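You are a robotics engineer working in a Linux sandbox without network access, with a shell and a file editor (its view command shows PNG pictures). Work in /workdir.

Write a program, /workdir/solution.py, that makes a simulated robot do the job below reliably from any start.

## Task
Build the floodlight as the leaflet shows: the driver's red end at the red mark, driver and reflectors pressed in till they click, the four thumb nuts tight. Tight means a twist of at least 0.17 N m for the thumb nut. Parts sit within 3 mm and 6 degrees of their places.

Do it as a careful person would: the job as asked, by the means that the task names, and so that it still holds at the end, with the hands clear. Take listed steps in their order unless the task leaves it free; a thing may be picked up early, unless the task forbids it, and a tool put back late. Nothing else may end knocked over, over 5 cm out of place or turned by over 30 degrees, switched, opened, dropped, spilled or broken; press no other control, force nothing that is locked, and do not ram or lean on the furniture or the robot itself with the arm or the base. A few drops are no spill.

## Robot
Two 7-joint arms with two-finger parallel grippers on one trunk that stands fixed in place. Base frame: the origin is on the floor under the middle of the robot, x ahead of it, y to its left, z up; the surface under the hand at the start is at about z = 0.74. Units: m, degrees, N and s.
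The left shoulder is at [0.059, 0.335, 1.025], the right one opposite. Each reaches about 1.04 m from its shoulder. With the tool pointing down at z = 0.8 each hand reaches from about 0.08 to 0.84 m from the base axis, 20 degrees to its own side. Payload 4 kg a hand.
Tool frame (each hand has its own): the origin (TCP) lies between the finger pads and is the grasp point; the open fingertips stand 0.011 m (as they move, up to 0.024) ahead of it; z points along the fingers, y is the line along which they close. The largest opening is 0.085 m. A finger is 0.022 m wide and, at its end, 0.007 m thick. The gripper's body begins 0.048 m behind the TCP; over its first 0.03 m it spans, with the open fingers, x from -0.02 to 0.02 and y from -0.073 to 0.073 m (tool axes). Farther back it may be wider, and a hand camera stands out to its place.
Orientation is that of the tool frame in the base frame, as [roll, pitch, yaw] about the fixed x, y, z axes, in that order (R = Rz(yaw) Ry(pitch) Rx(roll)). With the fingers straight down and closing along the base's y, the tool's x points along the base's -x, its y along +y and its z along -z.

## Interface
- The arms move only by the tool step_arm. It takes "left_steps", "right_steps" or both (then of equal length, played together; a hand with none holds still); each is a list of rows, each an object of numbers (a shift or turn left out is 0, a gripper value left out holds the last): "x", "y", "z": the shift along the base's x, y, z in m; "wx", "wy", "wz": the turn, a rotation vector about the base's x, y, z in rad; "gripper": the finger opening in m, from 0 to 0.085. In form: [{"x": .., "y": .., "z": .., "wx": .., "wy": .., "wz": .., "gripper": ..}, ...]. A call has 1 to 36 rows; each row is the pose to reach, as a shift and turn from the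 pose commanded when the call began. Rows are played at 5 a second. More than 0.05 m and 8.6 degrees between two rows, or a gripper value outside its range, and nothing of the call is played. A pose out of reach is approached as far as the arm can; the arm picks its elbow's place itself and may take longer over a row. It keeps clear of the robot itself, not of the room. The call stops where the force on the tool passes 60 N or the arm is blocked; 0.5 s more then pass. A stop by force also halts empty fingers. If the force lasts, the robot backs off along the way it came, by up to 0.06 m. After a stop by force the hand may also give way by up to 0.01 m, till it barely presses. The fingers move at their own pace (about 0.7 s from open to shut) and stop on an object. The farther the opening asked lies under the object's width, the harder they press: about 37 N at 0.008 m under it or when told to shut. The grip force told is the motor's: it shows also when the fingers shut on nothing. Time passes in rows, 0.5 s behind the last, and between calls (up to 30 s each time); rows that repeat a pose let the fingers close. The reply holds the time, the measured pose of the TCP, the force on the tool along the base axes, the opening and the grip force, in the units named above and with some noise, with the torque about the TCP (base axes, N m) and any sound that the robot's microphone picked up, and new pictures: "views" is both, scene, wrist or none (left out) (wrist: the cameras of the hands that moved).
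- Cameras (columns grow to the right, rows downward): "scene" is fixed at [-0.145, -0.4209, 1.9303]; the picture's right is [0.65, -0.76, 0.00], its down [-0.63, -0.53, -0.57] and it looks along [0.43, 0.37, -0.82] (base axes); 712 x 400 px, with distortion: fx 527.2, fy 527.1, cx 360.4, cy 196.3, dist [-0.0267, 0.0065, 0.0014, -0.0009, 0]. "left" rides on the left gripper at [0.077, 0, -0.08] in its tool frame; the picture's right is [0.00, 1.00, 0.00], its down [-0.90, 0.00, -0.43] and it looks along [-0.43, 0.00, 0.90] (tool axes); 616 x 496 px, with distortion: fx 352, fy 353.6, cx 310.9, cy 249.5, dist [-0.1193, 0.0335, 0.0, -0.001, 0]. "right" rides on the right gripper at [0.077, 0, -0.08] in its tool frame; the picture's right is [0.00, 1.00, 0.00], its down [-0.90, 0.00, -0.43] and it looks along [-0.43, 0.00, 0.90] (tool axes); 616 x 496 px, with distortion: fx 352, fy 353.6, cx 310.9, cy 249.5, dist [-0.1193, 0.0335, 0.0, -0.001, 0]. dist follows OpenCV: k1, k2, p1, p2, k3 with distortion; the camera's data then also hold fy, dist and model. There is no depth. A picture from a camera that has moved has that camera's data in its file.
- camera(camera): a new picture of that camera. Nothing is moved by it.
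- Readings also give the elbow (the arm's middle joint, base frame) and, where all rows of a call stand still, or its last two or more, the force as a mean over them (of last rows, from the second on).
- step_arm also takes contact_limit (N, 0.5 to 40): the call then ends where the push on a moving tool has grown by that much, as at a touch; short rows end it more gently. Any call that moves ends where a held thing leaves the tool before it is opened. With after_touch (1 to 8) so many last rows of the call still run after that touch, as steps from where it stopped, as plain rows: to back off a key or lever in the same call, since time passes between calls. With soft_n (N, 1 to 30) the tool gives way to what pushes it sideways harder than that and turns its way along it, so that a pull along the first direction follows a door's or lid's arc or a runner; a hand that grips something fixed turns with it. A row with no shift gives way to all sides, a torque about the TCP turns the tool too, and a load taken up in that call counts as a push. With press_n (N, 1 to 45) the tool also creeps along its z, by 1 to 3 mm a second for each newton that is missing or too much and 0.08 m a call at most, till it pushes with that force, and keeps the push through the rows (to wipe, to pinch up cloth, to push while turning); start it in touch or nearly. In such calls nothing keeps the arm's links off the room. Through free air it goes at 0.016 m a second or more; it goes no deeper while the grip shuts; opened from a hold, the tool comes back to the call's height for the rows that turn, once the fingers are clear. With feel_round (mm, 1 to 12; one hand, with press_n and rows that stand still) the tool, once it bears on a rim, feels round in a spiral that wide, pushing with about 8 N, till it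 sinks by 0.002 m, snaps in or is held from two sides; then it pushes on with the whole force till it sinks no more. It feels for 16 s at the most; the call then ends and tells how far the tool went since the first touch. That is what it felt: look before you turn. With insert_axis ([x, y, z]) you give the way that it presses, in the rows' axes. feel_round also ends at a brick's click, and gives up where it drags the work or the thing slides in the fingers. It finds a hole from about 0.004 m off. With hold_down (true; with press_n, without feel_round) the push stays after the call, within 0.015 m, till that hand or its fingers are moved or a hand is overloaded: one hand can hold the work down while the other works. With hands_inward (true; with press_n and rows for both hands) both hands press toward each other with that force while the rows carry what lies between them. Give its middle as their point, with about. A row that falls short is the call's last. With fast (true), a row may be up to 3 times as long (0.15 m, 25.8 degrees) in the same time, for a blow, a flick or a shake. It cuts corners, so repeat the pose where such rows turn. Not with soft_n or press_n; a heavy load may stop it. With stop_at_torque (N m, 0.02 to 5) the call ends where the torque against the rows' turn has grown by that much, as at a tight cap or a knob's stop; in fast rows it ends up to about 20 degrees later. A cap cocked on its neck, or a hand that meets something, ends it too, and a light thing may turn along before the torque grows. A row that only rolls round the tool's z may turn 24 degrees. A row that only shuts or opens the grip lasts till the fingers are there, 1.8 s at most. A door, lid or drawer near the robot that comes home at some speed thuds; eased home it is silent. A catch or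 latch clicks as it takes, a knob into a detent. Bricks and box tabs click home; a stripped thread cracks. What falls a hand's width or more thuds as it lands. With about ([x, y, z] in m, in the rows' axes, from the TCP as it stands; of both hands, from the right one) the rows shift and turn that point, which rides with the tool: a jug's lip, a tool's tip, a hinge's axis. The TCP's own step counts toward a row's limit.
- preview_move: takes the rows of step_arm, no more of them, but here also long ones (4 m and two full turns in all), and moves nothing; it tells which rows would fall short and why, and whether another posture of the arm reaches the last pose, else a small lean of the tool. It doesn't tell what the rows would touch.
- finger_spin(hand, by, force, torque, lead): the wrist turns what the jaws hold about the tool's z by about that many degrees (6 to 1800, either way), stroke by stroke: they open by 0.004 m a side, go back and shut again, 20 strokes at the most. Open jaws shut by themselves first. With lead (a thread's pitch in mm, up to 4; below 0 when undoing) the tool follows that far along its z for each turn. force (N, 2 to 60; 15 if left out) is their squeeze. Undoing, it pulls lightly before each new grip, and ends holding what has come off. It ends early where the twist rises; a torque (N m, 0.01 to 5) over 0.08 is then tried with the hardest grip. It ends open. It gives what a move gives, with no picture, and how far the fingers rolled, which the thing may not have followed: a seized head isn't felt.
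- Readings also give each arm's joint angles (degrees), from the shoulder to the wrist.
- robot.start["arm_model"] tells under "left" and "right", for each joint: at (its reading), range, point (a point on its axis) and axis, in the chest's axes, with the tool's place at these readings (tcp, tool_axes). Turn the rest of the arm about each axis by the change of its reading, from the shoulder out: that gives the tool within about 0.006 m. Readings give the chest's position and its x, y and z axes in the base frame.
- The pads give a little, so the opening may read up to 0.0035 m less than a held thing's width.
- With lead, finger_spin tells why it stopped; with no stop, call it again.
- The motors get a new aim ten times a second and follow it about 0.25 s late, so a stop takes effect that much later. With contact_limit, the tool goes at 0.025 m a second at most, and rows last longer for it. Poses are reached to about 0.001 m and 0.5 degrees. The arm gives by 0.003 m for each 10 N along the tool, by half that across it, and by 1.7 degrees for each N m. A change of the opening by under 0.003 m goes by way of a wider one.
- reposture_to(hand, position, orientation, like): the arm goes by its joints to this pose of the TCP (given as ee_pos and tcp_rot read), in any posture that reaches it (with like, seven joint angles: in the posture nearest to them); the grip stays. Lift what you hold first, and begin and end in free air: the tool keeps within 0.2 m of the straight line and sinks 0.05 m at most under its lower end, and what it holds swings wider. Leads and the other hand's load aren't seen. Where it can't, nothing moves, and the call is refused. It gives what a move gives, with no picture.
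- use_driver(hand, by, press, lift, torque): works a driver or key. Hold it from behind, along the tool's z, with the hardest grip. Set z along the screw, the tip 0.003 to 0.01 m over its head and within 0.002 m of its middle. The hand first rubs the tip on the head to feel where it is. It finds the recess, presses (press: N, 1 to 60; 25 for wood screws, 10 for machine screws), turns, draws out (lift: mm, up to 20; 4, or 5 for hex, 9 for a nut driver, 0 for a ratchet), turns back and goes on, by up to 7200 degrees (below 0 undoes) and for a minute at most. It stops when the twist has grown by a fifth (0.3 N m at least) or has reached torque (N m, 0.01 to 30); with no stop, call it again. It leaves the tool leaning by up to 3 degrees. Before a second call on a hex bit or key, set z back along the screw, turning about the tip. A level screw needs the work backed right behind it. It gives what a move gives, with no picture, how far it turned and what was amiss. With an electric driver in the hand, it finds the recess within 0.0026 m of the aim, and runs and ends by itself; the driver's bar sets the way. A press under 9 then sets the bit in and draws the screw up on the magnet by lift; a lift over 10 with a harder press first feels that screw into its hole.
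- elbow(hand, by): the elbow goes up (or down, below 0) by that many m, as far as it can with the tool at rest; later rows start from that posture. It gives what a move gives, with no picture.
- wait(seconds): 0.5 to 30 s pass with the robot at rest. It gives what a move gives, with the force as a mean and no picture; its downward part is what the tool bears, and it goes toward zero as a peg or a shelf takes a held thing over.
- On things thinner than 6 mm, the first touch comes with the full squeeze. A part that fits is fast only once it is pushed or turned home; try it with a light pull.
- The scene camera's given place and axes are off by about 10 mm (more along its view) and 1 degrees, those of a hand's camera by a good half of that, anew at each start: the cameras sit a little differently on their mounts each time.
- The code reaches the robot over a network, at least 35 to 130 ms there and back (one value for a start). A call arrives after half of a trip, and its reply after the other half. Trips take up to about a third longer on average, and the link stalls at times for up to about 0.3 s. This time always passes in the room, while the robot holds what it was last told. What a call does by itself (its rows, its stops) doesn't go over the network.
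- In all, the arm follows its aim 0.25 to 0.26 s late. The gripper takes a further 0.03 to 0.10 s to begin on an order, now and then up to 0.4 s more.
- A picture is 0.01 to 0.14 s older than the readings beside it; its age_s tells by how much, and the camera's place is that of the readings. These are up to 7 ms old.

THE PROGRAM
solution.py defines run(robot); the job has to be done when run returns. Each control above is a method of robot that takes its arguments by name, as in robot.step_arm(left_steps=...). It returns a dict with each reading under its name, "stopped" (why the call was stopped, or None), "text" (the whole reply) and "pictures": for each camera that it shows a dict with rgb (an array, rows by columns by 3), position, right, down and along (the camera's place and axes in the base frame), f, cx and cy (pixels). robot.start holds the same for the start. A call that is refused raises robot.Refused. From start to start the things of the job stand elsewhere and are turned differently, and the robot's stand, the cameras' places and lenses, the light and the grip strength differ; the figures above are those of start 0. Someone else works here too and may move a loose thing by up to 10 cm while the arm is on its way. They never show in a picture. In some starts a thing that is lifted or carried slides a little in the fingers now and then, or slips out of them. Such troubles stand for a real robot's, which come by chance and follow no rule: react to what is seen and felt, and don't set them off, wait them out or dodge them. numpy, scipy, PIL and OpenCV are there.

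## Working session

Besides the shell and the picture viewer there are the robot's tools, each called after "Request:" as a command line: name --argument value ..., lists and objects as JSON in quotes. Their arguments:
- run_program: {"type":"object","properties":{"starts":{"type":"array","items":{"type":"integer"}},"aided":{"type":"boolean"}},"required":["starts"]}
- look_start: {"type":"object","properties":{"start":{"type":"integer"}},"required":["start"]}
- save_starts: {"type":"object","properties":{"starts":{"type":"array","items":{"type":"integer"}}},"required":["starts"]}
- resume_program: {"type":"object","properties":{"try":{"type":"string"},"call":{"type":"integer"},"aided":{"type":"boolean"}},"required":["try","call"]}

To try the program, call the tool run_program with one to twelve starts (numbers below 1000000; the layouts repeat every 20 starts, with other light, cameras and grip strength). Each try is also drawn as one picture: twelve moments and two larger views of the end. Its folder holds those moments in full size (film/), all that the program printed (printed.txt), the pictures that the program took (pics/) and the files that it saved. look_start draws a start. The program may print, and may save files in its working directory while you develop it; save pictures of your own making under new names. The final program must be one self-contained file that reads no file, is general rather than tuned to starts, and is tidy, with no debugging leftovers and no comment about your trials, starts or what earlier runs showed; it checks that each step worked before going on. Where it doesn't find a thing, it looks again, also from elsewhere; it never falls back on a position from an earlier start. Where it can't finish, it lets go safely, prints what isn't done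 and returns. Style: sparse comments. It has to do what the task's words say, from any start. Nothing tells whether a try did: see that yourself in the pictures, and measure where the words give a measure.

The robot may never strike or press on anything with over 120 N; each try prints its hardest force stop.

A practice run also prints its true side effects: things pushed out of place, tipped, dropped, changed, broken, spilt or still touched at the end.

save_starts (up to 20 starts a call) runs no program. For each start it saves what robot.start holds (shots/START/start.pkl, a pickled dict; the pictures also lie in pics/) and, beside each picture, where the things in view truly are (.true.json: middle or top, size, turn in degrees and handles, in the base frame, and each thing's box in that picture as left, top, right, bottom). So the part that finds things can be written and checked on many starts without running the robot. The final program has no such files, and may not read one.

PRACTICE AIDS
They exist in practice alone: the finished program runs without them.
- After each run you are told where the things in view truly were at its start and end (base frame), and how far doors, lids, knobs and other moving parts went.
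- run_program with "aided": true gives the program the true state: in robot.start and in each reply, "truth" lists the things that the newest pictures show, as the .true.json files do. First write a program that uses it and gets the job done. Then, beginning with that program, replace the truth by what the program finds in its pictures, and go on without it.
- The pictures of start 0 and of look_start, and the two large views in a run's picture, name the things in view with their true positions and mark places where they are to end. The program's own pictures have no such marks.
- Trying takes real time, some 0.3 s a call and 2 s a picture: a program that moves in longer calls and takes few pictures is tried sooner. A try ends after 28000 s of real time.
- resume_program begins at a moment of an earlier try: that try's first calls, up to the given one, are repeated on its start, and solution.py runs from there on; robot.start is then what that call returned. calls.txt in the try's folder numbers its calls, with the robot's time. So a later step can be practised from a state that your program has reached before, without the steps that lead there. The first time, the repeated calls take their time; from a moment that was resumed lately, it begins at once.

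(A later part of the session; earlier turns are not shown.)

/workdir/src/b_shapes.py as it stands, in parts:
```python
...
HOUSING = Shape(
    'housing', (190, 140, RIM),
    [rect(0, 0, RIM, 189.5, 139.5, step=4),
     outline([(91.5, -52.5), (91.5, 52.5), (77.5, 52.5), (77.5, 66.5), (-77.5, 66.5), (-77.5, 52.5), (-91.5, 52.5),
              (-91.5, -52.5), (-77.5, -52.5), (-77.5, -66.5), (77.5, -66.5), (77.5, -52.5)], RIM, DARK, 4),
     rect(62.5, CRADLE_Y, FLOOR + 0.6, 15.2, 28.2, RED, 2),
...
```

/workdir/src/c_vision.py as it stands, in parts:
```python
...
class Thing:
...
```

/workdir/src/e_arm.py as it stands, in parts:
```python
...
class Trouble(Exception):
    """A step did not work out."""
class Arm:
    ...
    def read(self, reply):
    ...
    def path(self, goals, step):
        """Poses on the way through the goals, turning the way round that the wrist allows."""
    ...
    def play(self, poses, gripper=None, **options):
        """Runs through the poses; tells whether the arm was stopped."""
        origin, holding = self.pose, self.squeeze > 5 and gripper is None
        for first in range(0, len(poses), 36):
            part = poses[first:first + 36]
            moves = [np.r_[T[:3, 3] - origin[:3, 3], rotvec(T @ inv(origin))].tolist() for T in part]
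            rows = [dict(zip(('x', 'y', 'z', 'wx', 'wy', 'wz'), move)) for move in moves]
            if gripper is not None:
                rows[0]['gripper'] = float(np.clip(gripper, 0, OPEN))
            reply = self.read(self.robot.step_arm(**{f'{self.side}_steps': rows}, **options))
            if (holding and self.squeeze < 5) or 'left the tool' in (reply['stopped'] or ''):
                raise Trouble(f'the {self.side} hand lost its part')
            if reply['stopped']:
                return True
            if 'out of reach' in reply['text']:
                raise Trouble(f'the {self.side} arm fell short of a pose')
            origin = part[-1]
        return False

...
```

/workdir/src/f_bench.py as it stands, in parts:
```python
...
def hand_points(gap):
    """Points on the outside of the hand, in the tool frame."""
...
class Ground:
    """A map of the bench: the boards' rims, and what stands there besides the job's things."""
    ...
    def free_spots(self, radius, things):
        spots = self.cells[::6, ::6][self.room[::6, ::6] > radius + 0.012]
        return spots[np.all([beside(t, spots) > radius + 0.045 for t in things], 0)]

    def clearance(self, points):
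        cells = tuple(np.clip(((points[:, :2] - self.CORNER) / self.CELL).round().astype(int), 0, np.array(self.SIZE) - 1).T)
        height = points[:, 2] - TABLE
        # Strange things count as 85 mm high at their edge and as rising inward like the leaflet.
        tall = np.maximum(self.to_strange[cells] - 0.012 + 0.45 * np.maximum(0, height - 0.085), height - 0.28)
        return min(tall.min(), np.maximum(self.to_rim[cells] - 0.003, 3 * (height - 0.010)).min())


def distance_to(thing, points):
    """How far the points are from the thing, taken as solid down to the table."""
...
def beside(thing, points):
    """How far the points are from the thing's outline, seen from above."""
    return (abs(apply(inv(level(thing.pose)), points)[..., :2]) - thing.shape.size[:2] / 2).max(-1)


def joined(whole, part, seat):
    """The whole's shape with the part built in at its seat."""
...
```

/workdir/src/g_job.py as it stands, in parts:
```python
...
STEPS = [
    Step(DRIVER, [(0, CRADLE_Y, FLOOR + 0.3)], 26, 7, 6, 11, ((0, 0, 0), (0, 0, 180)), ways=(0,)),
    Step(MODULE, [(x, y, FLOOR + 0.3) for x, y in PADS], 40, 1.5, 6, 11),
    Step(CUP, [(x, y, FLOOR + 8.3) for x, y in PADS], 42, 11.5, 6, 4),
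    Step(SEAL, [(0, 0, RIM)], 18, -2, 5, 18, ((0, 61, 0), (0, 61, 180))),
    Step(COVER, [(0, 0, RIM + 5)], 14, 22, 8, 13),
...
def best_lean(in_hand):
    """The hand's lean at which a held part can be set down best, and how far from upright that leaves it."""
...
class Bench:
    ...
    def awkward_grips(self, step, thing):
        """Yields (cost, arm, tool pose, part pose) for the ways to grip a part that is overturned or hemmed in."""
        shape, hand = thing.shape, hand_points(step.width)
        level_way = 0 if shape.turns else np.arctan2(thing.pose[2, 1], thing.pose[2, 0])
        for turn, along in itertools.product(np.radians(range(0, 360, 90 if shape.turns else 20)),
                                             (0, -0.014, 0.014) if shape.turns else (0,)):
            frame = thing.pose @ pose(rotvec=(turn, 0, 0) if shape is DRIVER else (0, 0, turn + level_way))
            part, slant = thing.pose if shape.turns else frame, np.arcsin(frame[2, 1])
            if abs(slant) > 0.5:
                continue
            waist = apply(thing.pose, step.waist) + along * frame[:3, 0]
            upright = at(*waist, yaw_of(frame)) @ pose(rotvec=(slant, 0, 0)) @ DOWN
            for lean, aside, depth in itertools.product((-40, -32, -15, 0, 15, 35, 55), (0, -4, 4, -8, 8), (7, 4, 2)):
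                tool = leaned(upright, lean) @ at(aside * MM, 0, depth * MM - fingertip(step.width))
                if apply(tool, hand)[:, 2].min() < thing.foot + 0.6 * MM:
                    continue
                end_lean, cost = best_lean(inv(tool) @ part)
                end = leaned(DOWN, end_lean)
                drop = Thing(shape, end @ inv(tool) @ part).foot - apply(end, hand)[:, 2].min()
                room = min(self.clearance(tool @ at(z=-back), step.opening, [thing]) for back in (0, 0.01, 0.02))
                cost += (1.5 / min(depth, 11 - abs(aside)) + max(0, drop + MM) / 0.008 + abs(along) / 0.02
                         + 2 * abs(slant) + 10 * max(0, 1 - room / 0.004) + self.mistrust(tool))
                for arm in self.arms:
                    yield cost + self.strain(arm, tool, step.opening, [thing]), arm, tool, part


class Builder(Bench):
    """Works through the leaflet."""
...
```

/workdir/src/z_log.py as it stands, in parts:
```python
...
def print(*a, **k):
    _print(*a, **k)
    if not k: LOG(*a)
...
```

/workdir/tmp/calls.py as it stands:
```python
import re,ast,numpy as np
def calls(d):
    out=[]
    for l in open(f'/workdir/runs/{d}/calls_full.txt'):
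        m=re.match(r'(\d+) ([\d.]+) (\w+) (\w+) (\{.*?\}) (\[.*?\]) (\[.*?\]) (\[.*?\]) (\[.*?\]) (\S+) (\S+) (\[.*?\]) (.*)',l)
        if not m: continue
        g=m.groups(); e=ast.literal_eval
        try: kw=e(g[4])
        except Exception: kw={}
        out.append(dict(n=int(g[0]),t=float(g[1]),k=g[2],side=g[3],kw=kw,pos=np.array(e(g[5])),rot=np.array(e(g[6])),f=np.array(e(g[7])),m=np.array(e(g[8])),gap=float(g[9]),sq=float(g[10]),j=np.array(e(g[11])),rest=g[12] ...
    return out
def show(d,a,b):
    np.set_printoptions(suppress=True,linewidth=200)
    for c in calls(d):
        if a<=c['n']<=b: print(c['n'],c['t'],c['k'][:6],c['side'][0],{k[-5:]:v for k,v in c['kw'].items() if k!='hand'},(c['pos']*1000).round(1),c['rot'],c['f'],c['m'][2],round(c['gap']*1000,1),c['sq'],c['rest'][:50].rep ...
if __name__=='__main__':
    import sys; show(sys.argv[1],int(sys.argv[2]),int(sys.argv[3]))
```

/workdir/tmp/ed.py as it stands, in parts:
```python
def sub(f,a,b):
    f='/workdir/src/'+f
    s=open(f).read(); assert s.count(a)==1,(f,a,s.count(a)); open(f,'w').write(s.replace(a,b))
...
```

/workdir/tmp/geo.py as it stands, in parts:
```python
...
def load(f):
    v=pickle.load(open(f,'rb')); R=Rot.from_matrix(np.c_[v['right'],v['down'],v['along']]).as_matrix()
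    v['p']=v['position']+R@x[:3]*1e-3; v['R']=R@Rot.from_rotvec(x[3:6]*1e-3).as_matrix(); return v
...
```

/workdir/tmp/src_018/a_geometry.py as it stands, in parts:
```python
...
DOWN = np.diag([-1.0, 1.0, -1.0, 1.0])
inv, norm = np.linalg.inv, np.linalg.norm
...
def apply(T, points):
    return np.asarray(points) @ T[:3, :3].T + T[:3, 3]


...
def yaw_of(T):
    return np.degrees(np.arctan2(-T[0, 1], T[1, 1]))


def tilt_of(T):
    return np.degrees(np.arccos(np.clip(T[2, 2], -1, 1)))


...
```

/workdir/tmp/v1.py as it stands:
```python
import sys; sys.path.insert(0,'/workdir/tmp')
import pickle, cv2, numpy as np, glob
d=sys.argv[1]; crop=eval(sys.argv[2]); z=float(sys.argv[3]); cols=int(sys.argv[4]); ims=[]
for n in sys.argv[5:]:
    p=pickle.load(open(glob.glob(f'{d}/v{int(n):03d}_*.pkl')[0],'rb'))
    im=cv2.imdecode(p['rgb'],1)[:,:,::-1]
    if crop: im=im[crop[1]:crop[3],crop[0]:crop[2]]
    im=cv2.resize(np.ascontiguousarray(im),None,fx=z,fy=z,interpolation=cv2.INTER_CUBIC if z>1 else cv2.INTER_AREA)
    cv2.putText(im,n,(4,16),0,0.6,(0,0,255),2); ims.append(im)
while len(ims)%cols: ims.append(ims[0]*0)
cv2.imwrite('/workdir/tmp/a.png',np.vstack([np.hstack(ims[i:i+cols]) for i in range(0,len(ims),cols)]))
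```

```bash
cd /workdir && python3 tmp/calls.py 020_start21 285 290 | cut -c1-190; python3 tmp/calls.py 020_start21 529 540 | cut -c1-190; grep -c . runs/020_start21/log.txt; ls runs/020_start21/v*.pkl | wc -l; python3 tmp/v1.py runs/020_start21 "(100,100,520,496)" 1.5 2 28 $(ls runs/020_start21/v*.pkl | wc -l)
```

```text
285 630.8 step_a l {'steps': 31, 'limit': 5} [486.2 220.4 804.3] [-179.9    0.1  -30.6] [ 0.1  0.4 -0.3] 0.01 52.4 0.0 stopped in row 23 (left hand): the force on the to
286 632.4 wait r {'conds': 1} [ 316.3 -593.9 1060. ] [-180.    0.   75.] [ 0.2  0.5 -0.4] 0.01 84.7 0.1 
287 634.7 step_a l {'steps': 8} [486.1 220.2 824.1] [180.    0.1 -30.6] [-0.7  0.4  0.6] -0.01 52.4 0.0 
288 636.7 step_a l {'steps': 7} [486.  220.9 864.6] [-179.9    0.1  -30.6] [-0.2  0.1 -0.2] -0.01 52.4 0.1 
289 639.3 step_a l {'steps': 10} [ 486.6  219.3 1039.7] [-179.9   -0.2  -30.6] [-1.3  1.   0.2] 0.03 85.3 0.0 
290 647.1 repost l {} [ 350.1  570.1 1069.6] [ 180.     0.  -124.7] [-0.6 -0.3 -1.1] 0.01 85.3 0.0 
530 1267.3 step_a r {'steps': 29, 'limit': 5} [ 355.8 -167.2  780. ] [-159.2  -14.2  121.4] [ 0.1 -0.9  1.9] 0.01 37.5 0.2 
531 1268.6 step_a r {'steps': 3} [ 356.5 -167.5  778.7] [-159.6  -13.5  121.5] [2.6 0.  5.4] 0.08 37.5 0.0 
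532 1269.8 step_a r {'steps': 3} [ 355.  -168.1  778.8] [-159.6  -13.8  121.6] [ 2.3 -1.6  4.7] 0.07 38.3 0.7 
533 1271.2 step_a r {'steps': 3} [ 352.8 -168.   776.5] [-159.7  -14.3  121.6] [0.  0.  0.2] 0.0 24.7 27.8 
534 1276.5 step_a r {'steps': 23, 'limit': 7} [ 361.3 -167.5  794.6] [-159.7  -14.3  121.6] [-0.7 -0.2 -0.5] -0.02 24.7 27.6 
535 1280.4 step_a r {'steps': 16} [ 412.5 -185.6  805.6] [-179.6  -14.8   83. ] [-0.5  0.2 -0.7] 0.0 13.0 0.1 
536 1282.0 wait r {'conds': 1} [ 412.7 -185.6  805.7] [-179.6  -14.8   83. ] [ 0.5 -1.  -0.3] -0.01 13.0 0.0 
537 1282.8 step_a r {'steps': 8} [ 412.7 -185.6  805.8] [-179.6  -14.8   83. ] [ 0.1 -0.1 -0.3] -0.01 13.2 0.0 stopped in row 1 (right hand): the held thing left
538 1285.1 step_a r {'steps': 8} [ 412.8 -190.7  825.1] [-179.6  -14.8   83. ] [ 0.1 -0.2  0.2] 0.02 13.2 0.1 
539 1287.1 step_a r {'steps': 7} [ 412.  -191.8  865.2] [-179.6  -14.8   83. ] [-0.6  0.1 -0.5] 0.0 13.2 0.0 
540 1292.8 step_a r {'steps': 22} [ 314.8 -593.1 1059.9] [-179.9   -0.2   75.2] [ 0.  -0.6 -0.6] 0.0 85.3 0.0 
552
131
```

View /workdir/tmp/a.png

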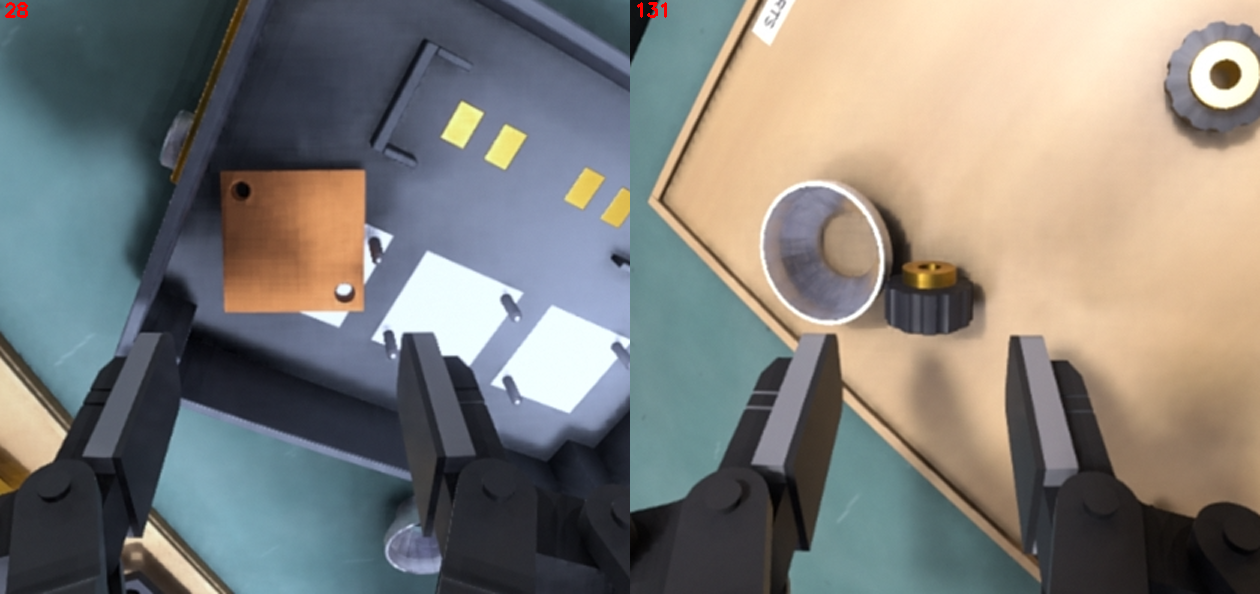

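```bash
cd /workdir && cat > tmp/e.py <<'E'
import sys; sys.path.insert(0,'/workdir/tmp')
from ed import *
sub('e_arm.py','''            if (holding and self.squeeze < 5) or 'left the tool' in (reply['stopped'] or ''):
                raise Trouble(f'the {self.side} hand lost its part')
''','''            slipped = 'left the tool' in (reply['stopped'] or '')
            if holding and (slipped or self.squeeze < 5):
                raise Trouble(f'the {self.side} hand lost its part')
            if slipped:  # the late report of a loss that is known already
                return self.play(poses[first:], gripper, **options)
''')
sub('f_bench.py','''        return spots[np.all([beside(t, spots) > radius + 0.045 for t in things], 0)]''',
'''        gaps = [beside(t, spots) for t in things] + [norm(spots - odd, axis=1) for odd in self.oddments]
        return spots[np.min(gaps, 0) > radius + 0.045]''')
sub('g_job.py',"(0, -4, 4, -8, 8), (7, 4, 2))","(0, -4, 4, -8, 8), (7, 4, 2, 0.5))")
E
python3 tmp/e.py; cat > tmp/f7.py <<'E'
import sys,time; sys.path.insert(0,'/workdir/tmp')
from f1 import *
import base64,zlib
def bench(state,start=1):
    class R: pass
    R.start=pickle.load(open(f'/workdir/shots/{start}/start.pkl','rb'))
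    b=Builder(R); st=pickle.loads(zlib.decompress(base64.b64decode(open(state).read())))
    b.housing=Thing(HOUSING,st['H']); b.loose=[Thing(globals()[n],p) for n,p in st['loose']]
    for n,seat in st['built']:
        t=Thing(globals()[n],st['H']@seat); t.seat=seat; b.built.append(t); b.housing.shape=joined(b.housing.shape,t.shape,seat)
    b.ground=Ground.__new__(Ground); b.ground.__dict__={k:v.astype(float) for k,v in st['ground'].items()}
    return b
if __name__=='__main__':
    b=bench('/workdir/runs/020_start21/state281.txt'); t=[t for t in b.loose if t.overturned][0]; t0=time.time()
    G=sorted(b.awkward_grips(STEPS[1],t),key=lambda o:o[0]); print(time.time()-t0,len(G))
    for c,a,T,p in G[:8]: print(round(c,1),a.side,round(yaw_of(T)),round(tilt_of(T@DOWN)),best_lean(inv(T)@p),apply(inv(T)@p,STEPS[1].waist)*1000,round(b.clearance(T,.052,[t])*1000,1))
E
python3 tmp/f7.py
```

```text
1.546586513519287 976
14.8 left 149 0 (np.float64(18.206494503660828), 6) [13.3   0.   24.87] 2.1
16.1 right -31 0 (np.float64(-18.206494503660835), 6) [-13.3    0.    24.87] 2.1
16.1 left 149 0 (np.float64(18.206494503660828), 6) [13.3   0.   26.37] 2.4
16.4 right 149 0 (np.float64(18.206494503660828), 6) [13.3   0.   24.87] 2.1
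16.4 left 149 15 (np.float64(3.2064945036608323), 6) [13.98 -0.   21.28] 1.5
16.7 right -31 15 (np.float64(56.79350549633916), 3.5) [-7.71  0.   26.17] 0.6
16.8 right -31 15 (np.float64(56.79350549633916), 3.5) [-7.71  0.   28.17] 0.7
17.4 right -31 0 (np.float64(-18.206494503660835), 6) [-13.3    0.    26.37] 2.4
```

```bash
cd /workdir && cat > tmp/f8.py <<'E'
from f7 import *
b=bench('/workdir/runs/020_start21/state281.txt'); t=[t for t in b.loose if t.overturned][0]
print(inv(b.housing.pose)@t.pose,t.foot)
G=sorted(b.awkward_grips(STEPS[1],t),key=lambda o:o[0])
for c,a,T,p in [g for g in G if abs(T if 0 else g[2][2,1])>.1][:5]:
    P=hand_points(.052); d=distance_to(b.housing,apply(T,P))
    print(round(c,1),a.side,round(yaw_of(T)),round(tilt_of(T@DOWN)),best_lean(inv(T)@p),apply(inv(T)@p,STEPS[1].waist)*1000,round(d.min()*1000,1),P[d.argmin()]*1000,apply(inv(b.housing.pose)@T,P[d.argmin()])*1000)
E
cd tmp && python3 f8.py
```

```text
[[ 0.9   0.41  0.13 -0.06]
 [ 0.43 -0.86 -0.28 -0.01]
 [ 0.    0.31 -0.95  0.03]
 [ 0.    0.    0.    1.  ]] 0.7573282536613981
```

```bash
cd /workdir && wc -l src/*.py && cat build.sh
```

```text
   80 src/a_geometry.py
  178 src/b_shapes.py
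  211 src/c_vision.py
  204 src/d_search.py
  183 src/e_arm.py
   87 src/f_bench.py
  592 src/g_job.py
   68 src/z_log.py
 1603 total
#!/bin/bash
# build.sh [statefile [extra.py]]: dev build with logging; "final": clean build
cd /workdir
if [ "$1" = final ]; then cat src/[a-y]_*.py | grep -v -E '^\s*LOG\(' > solution.py
else cat src/[a-z]_*.py > solution.py
  if [ -n "$1" ]; then echo "_STATE = '$(cat $1)'" >> solution.py; echo "_BASE = $(basename $1 | tr -dc 0-9)" >> solution.py; fi
  if [ -n "$2" ]; then cat $2 >> solution.py; fi
fi
python3 -m py_compile solution.py
```

```bash
cd /workdir && cat src/a_geometry.py src/b_shapes.py
```

```text
"""Builds the floodlight: driver, LED modules, reflectors, seal, cover, thumb nuts.

Things are located by fitting their edges to the hand cameras' pictures.
Poses are 4x4 matrices; lengths are in m, except in the shape drawings (mm).
"""
import copy
import itertools
import re

import cv2
import numpy as np
from scipy import fft, ndimage, optimize
from scipy.spatial.transform import Rotation

MM = 1e-3
TABLE = 0.74
OPEN = 0.085
DOWN = np.diag([-1.0, 1.0, -1.0, 1.0])
inv, norm = np.linalg.inv, np.linalg.norm


# ---------------------------------------------------------------- geometry

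def pose(xyz=(0, 0, 0), rotvec=(0, 0, 0)):
    T = np.eye(4)
    T[:3, :3] = Rotation.from_rotvec(rotvec).as_matrix()
    T[:3, 3] = xyz
    return T


def at(x=0.0, y=0.0, z=0.0, yaw=0.0):
    return pose((x, y, z), (0, 0, np.radians(yaw)))


def apply(T, points):
    return np.asarray(points) @ T[:3, :3].T + T[:3, 3]


def rotvec(T):
    return Rotation.from_matrix(T[:3, :3]).as_rotvec()


def twist(T):
    return np.r_[T[:3, 3], rotvec(T)]


def yaw_of(T):
    return np.degrees(np.arctan2(-T[0, 1], T[1, 1]))


def tilt_of(T):
    return np.degrees(np.arccos(np.clip(T[2, 2], -1, 1)))


def level(T):
    return at(*T[:3, 3], yaw_of(T))


def wrap(angle, period=360.0):
    return (angle + period / 2) % period - period / 2


def apart(A, B):
    return norm(A[:2, 3] - B[:2, 3])


def unit(v):
    return v / np.maximum(norm(v, axis=-1, keepdims=True), 1e-12)


def blocked(eye, points, boxes, slack=1.5 * MM):
    """Tells for each point whether one of the boxes lies between it and the eye."""
    if not len(boxes):
        return np.zeros(len(points), bool)
    way = unit(eye - points)[:, None] + 1e-9
    a, b = (boxes[:, 0] - points[:, None]) / way, (boxes[:, 1] - points[:, None]) / way
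    enter, leave = np.minimum(a, b).max(2), np.maximum(a, b).min(2)
    return ((leave > np.maximum(enter, slack)) & (enter < norm(eye - points, axis=1)[:, None])).any(1)


# ---------------------------------------------------------------- shapes (mm)

# An edge's tone weighs R, G, B so that the sum rises toward the inside of its outline.
ANY, LIGHT, DARK = (0, 0, 0), (0.58, 0.58, 0.58), (-0.58, -0.58, -0.58)
RED, BLUE, YELLOW = (1, -0.6, -0.4), (-1, -0.3, 0.6), (0.6, 0.5, -1)


def edge(points, tangents, tone, bulge=0.0, ridge=False):
    rest = np.tile([*tone, bulge * MM, ridge, 0], (len(points), 1))
    return np.c_[points * MM, np.broadcast_to(tangents, points.shape), rest]


def line(a, b, tone=ANY, step=3.0, bulge=0.0):
    a, b = np.array(a, float), np.array(b, float)
    length = norm(b - a)
    s = np.linspace(1.5, length - 1.5, max(2, round(length / step)))
    return edge(a + np.outer(s, unit(b - a)), unit(b - a), tone, bulge)


def outline(corners, z, tone=ANY, step=3.0):
    return np.vstack([line((*a, z), (*b, z), tone, step) for a, b in zip(corners, corners[1:] + corners[:1])])


def rect(x, y, z, w, h, tone=ANY, step=3.0):
    return outline([(x + i * w / 2, y + j * h / 2) for i, j in ((-1, -1), (1, -1), (1, 1), (-1, 1))], z, tone, step)


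def ring(x, y, z, r, tone=ANY, count=24, ridge=False, arc=(0, 360)):
    a = np.radians(np.interp(np.arange(count) + 0.5, (0, count), arc))
    c, s = np.cos(a), np.sin(a)
    return edge(np.c_[x + r * c, y + r * s, z + 0 * a], np.c_[-s, c, 0 * a], tone, ridge=ridge)


def rod(a, b, r, tone=ANY, step=1.5):
    return np.vstack([line(a, b, tone, step, r), line(b, a, tone, step, r)])


def cage(w, d, h):
    posts = [line((i * w / 2, j * d / 2, 0), (i * w / 2, j * d / 2, h)) for i, j in CORNERS]
    return np.vstack([rect(0, 0, 0, w, d), rect(0, 0, h, w, d), *posts])


def slab(edges, thickness):
    """Marks a top outline as a plate's: where its side shows, the lower edge counts instead."""
    edges[:, 11] = thickness * MM
    return edges


def flipped(edges):
    edges[:, 3:6] *= -1
    return edges


def box(x, y, w, h, z0, z1):
    return [(x - w / 2, y - h / 2, z0), (x + w / 2, y + h / 2, z1)]


class Shape:
    """Edges, sight-blocking boxes and colours of a part; the origin is the middle of its underside.

    turns: how many ways round it fits (0 if round). lies: its usual height over the table.
    bulk: further boxes that the hand has to keep off.
    """

    def __init__(self, name, size, edges, boxes=(), paint=(), turns=0, lies=0, bulk=()):
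        self.name, self.size, self.turns, self.lies = name, np.array(size) * MM, turns, lies * MM
        self.paint = [(colour, rows[:, :3]) for colour, rows in paint]
        self.edges = np.vstack(edges)
        self.boxes, self.bulk = (np.array(b, float).reshape(-1, 2, 3) * MM for b in (boxes, bulk))
        self.radius = norm(self.size[:2]) / 2 if turns else self.size[0] / 2
        self.fallen, self.rests = self, []

    def may_lie(self, tilts, ways=(0,), **looks):
        """Adds the poses that it may take after a fall, and how it looks when overturned."""
        if looks:
            self.fallen = Shape(self.name, self.size / MM, **looks)
        for tilt, way in itertools.product(tilts, ways):
            T = pose(rotvec=(0, np.radians(tilt), 0)) @ at(z=-self.size[2] / 2, yaw=way)
            self.rests.append(at(z=-apply(T, self.fallen.edges[:, :3])[:, 2].min()) @ T)


def hull_points(shape):
    if not shape.turns:
        return shape.fallen.edges[shape.fallen.edges[:, 9] == 0, :3][::3]
    return np.array(list(itertools.product((-0.5, 0, 0.5), (-0.5, 0, 0.5), (0, 1)))) * shape.size


CORNERS = ((1, 1), (-1, -1), (-1, 1), (1, -1))
STUDS = [(86 * i, 61 * j) for i, j in CORNERS]
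PADS = [(x, -22) for x in (-50, 0, 50)]
FLOOR, RIM, STUD_TOP, CRADLE_Y = 17.5, 45.5, 63.5, 36.0


def frame_boxes(height):
    return ([box(0, 61 * s, 190, 18, 0, height) for s in (-1, 1)]
            + [box(86 * s, 0, 18, 140, 0, height) for s in (-1, 1)])


def round_boxes(d, z0, z1):
    return [box(0, 0, d * a, d * b, z0, z1) for a, b in ((1, 0.4), (0.87, 0.68), (0.68, 0.87), (0.4, 1))]


HOUSING = Shape(
    'housing', (190, 140, RIM),
    [rect(0, 0, RIM, 189.5, 139.5, step=4),
     outline([(91.5, -52.5), (91.5, 52.5), (77.5, 52.5), (77.5, 66.5), (-77.5, 66.5), (-77.5, 52.5), (-91.5, 52.5),
              (-91.5, -52.5), (-77.5, -52.5), (-77.5, -66.5), (77.5, -66.5), (77.5, -52.5)], RIM, DARK, 4),
     rect(62.5, CRADLE_Y, FLOOR + 0.6, 15.2, 28.2, RED, 2),
     *[rect(x, y, FLOOR + 0.3, 38, 38, LIGHT) for x, y in PADS],
     *[rect(x, CRADLE_Y, FLOOR + 0.3, 8, 12) for x in (-30, -15, 15, 30)],
     *[rod((x, y, RIM + 4), (x, y, STUD_TOP), 2.9) for x, y in STUDS]],
    [*[box(0, 68.25 * s, 190, 3.5, 0, RIM) for s in (-1, 1)],
     *[box(93.25 * s, 0, 3.5, 140, 0, RIM) for s in (-1, 1)],
     *[box(86.25 * i, 61.25 * j, 17.5, 17.5, 0, RIM) for i, j in CORNERS],
     *[box(50 * s, CRADLE_Y, 4, 32, FLOOR, FLOOR + 10) for s in (-1, 1)]],
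    [('red', rect(63.5, CRADLE_Y, FLOOR, 7, 20)), ('grey', rect(0, 0, RIM, 180, 130, step=10))], 1, 0,
    [box(0, 0, 190, 140, 0, FLOOR), box(0, 84, 206, 28, 0, 40), *[box(99 * s, 28, 8, 84, 0, 40) for s in (-1, 1)],
     *[box(x, y, 6, 6, 0, STUD_TOP) for x, y in STUDS]])
DRIVER = Shape(
    'driver', (96, 26, 24),
    [rect(-9, 0, 24, 66, 19.8, BLUE), rect(40, 0, 23.4, 16, 26, RED, 2), rect(-8, 0, 23.4, 80, 25.8)],
    [box(0, 0, 96, 26, 0, 24)], [('blue', rect(-9, 0, 24, 61, 16)), ('red', rect(40, 0, 24, 8, 16))], 1, 4)
MODULE = Shape(
    'LED module', (40, 40, 8),
    [slab(rect(0, 0, 8, 40, 40), 8), ring(0, 0, 11, 8.25, YELLOW, 32),
     *[ring(14.5 * s, 14.5 * s, 7.9, 2.7, DARK, 14) for s in (-1, 1)]],
    [box(0, 0, 40, 40, 0, 8)], [('yellow', ring(0, 0, 11, 5)), ('warm', ring(0, 0, 8, 15))], 2, 14)
CUP = Shape(
    'reflector', (42, 42, 19),
    [ring(0, 0, 19, 20.4, LIGHT, 72, ridge=True), ring(0, 0, 3, 10.8, count=16)],
    round_boxes(38, 14, 18), [('grey', ring(0, 0, 17, 17))], 0, 3)
HELD_CUP = Shape(  # what the hand's own camera shows of it
    'reflector', (42, 42, 19),
    [ring(0, 0, z, r, count=count, arc=arc) for z, r, count, arc in (
        (19, 19, 22, (135, 225)), (19, 20.55, 22, (-60, 60)), (0, 13.05, 12, (145, 215)),
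        (1.5, 10.85, 28, (-110, 110)), (15, 21, 8, (110, 145)), (15, 21, 8, (215, 250)))])
NUT = Shape(
    'thumb nut', (25, 25, 16),
    [ring(0, 0, 16, 5, YELLOW), ring(0, 0, 15.8, 3.4, DARK, 16), ring(0, 0, 15, 12.15, count=36)],
    round_boxes(23, 4, 14), [('brass', ring(0, 0, 16, 4.2)), ('dark', ring(0, 0, 16, 9.5))], 0, 3)
SEAL = Shape(
    'seal frame', (190, 140, 5),
    [slab(rect(0, 0, 5, 190, 140, step=4), 5), slab(flipped(rect(0, 0, 5, 154, 104, step=4)), 5),
     *[ring(x, y, 5, 3.75, count=14) for x, y in STUDS]],
    frame_boxes(5), [('dark', rect(0, 0, 5, 172, 122, step=8)), ('ground', rect(0, 0, 5, 130, 80, step=8))], 2, 18)
COVER = Shape(
    'cover', (190, 140, 6),
    [slab(rect(0, 0, 6, 189.6, 139.6, step=4), 6), flipped(rect(0, 0, 5.8, 154, 104, YELLOW, 4)),
     *[ring(x, y, 6, 3.7, DARK, 14) for x, y in STUDS], slab(rect(0, 0, 40, 46, 14), 9)],
    frame_boxes(6), [('yellow', rect(0, 0, 6, 172, 122, step=8))], 2, 16,
    [box(0, 0, 180, 10, 0, 32), box(0, 0, 90, 130, 0, 28), box(0, 0, 46, 14, 0, 41)])

DRIVER.may_lie(
    (90, 180, 270), (90,), boxes=[box(0, 0, 96, 26, 0, 23.4)],
    edges=[cage(96, 26, 23.4), rect(-9, 0, 24, 66, 19.8, BLUE),
           *[line((32, 13 * i, 11.7 + 11.7 * j), (32, 13 * j, 11.7 - 11.7 * i)) for i, j in CORNERS]],
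    paint=[(colour, np.vstack([line((a, y, z), (b, y, z)) for y, z in ((13, 12), (-13, 12), (5, 0), (-5, 0))]))
           for colour, a, b in (('red', 33, 47), ('grey', -45, 29))])
DRIVER.may_lie((20, 160), (0, 90, 180, 270))
MODULE.may_lie(
    (22, 162), (0, 45, 90, 135), boxes=[box(0, 0, 40, 40, 0, 8)],
    edges=[cage(40, 40, 8), ring(0, 0, 11, 8.25, YELLOW),
           *[ring(14.5 * s, 14.5 * s, z, 2.7, count=12) for s in (-1, 1) for z in (0, 8)]],
    paint=[('tawny', np.vstack([ring(0, 0, 0, 5), rect(0, 0, 4, 40, 40, step=8)])),
           ('tawny', np.vstack([ring(0, 0, 0, 9.5), ring(0, 0, 8, 15)]))])
MODULE.may_lie((90, 180), (0, 90))
CUP.may_lie(
    (25, 62, 100, 155, 180), boxes=round_boxes(24, 0.3, 7) + round_boxes(31, 7, 13) + round_boxes(38, 13, 18.7),
    edges=[ring(0, 0, 19, 20.5, count=48), ring(0, 0, 15, 21), ring(0, 0, 0, 13.3, count=32), ring(0, 0, 0.3, 10.7)],
    paint=[('grey', np.vstack([ring(0, 0, 19, 16), ring(0, 0, 8, 17), ring(0, 0, 15, 21)]))])
NUT.may_lie(
    (25, 90, 155, 180), boxes=round_boxes(13.5, 0.2, 4.5) + round_boxes(22.5, 4.7, 15.7),
    edges=[ring(0, 0, 15.3, 12), ring(0, 0, 4.5, 12.1), ring(0, 0, 4.4, 7.5), ring(0, 0, 0, 7.5), ring(0, 0, 0, 3.4, count=12),
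           ring(0, 0, 16, 5, count=12), rod((0, 0, 4.5), (0, 0, 15), 12.3, step=1), rod((0, 0, 0), (0, 0, 4.5), 7.5)],
    paint=[('tawny', np.vstack([ring(0, 0, 0, 5.5), ring(0, 0, 2.2, 7.5)])),
           ('dark', np.vstack([ring(0, 0, z, r) for z, r in ((4.6, 10), (8, 12), (12, 12), (16, 9))]))])
```

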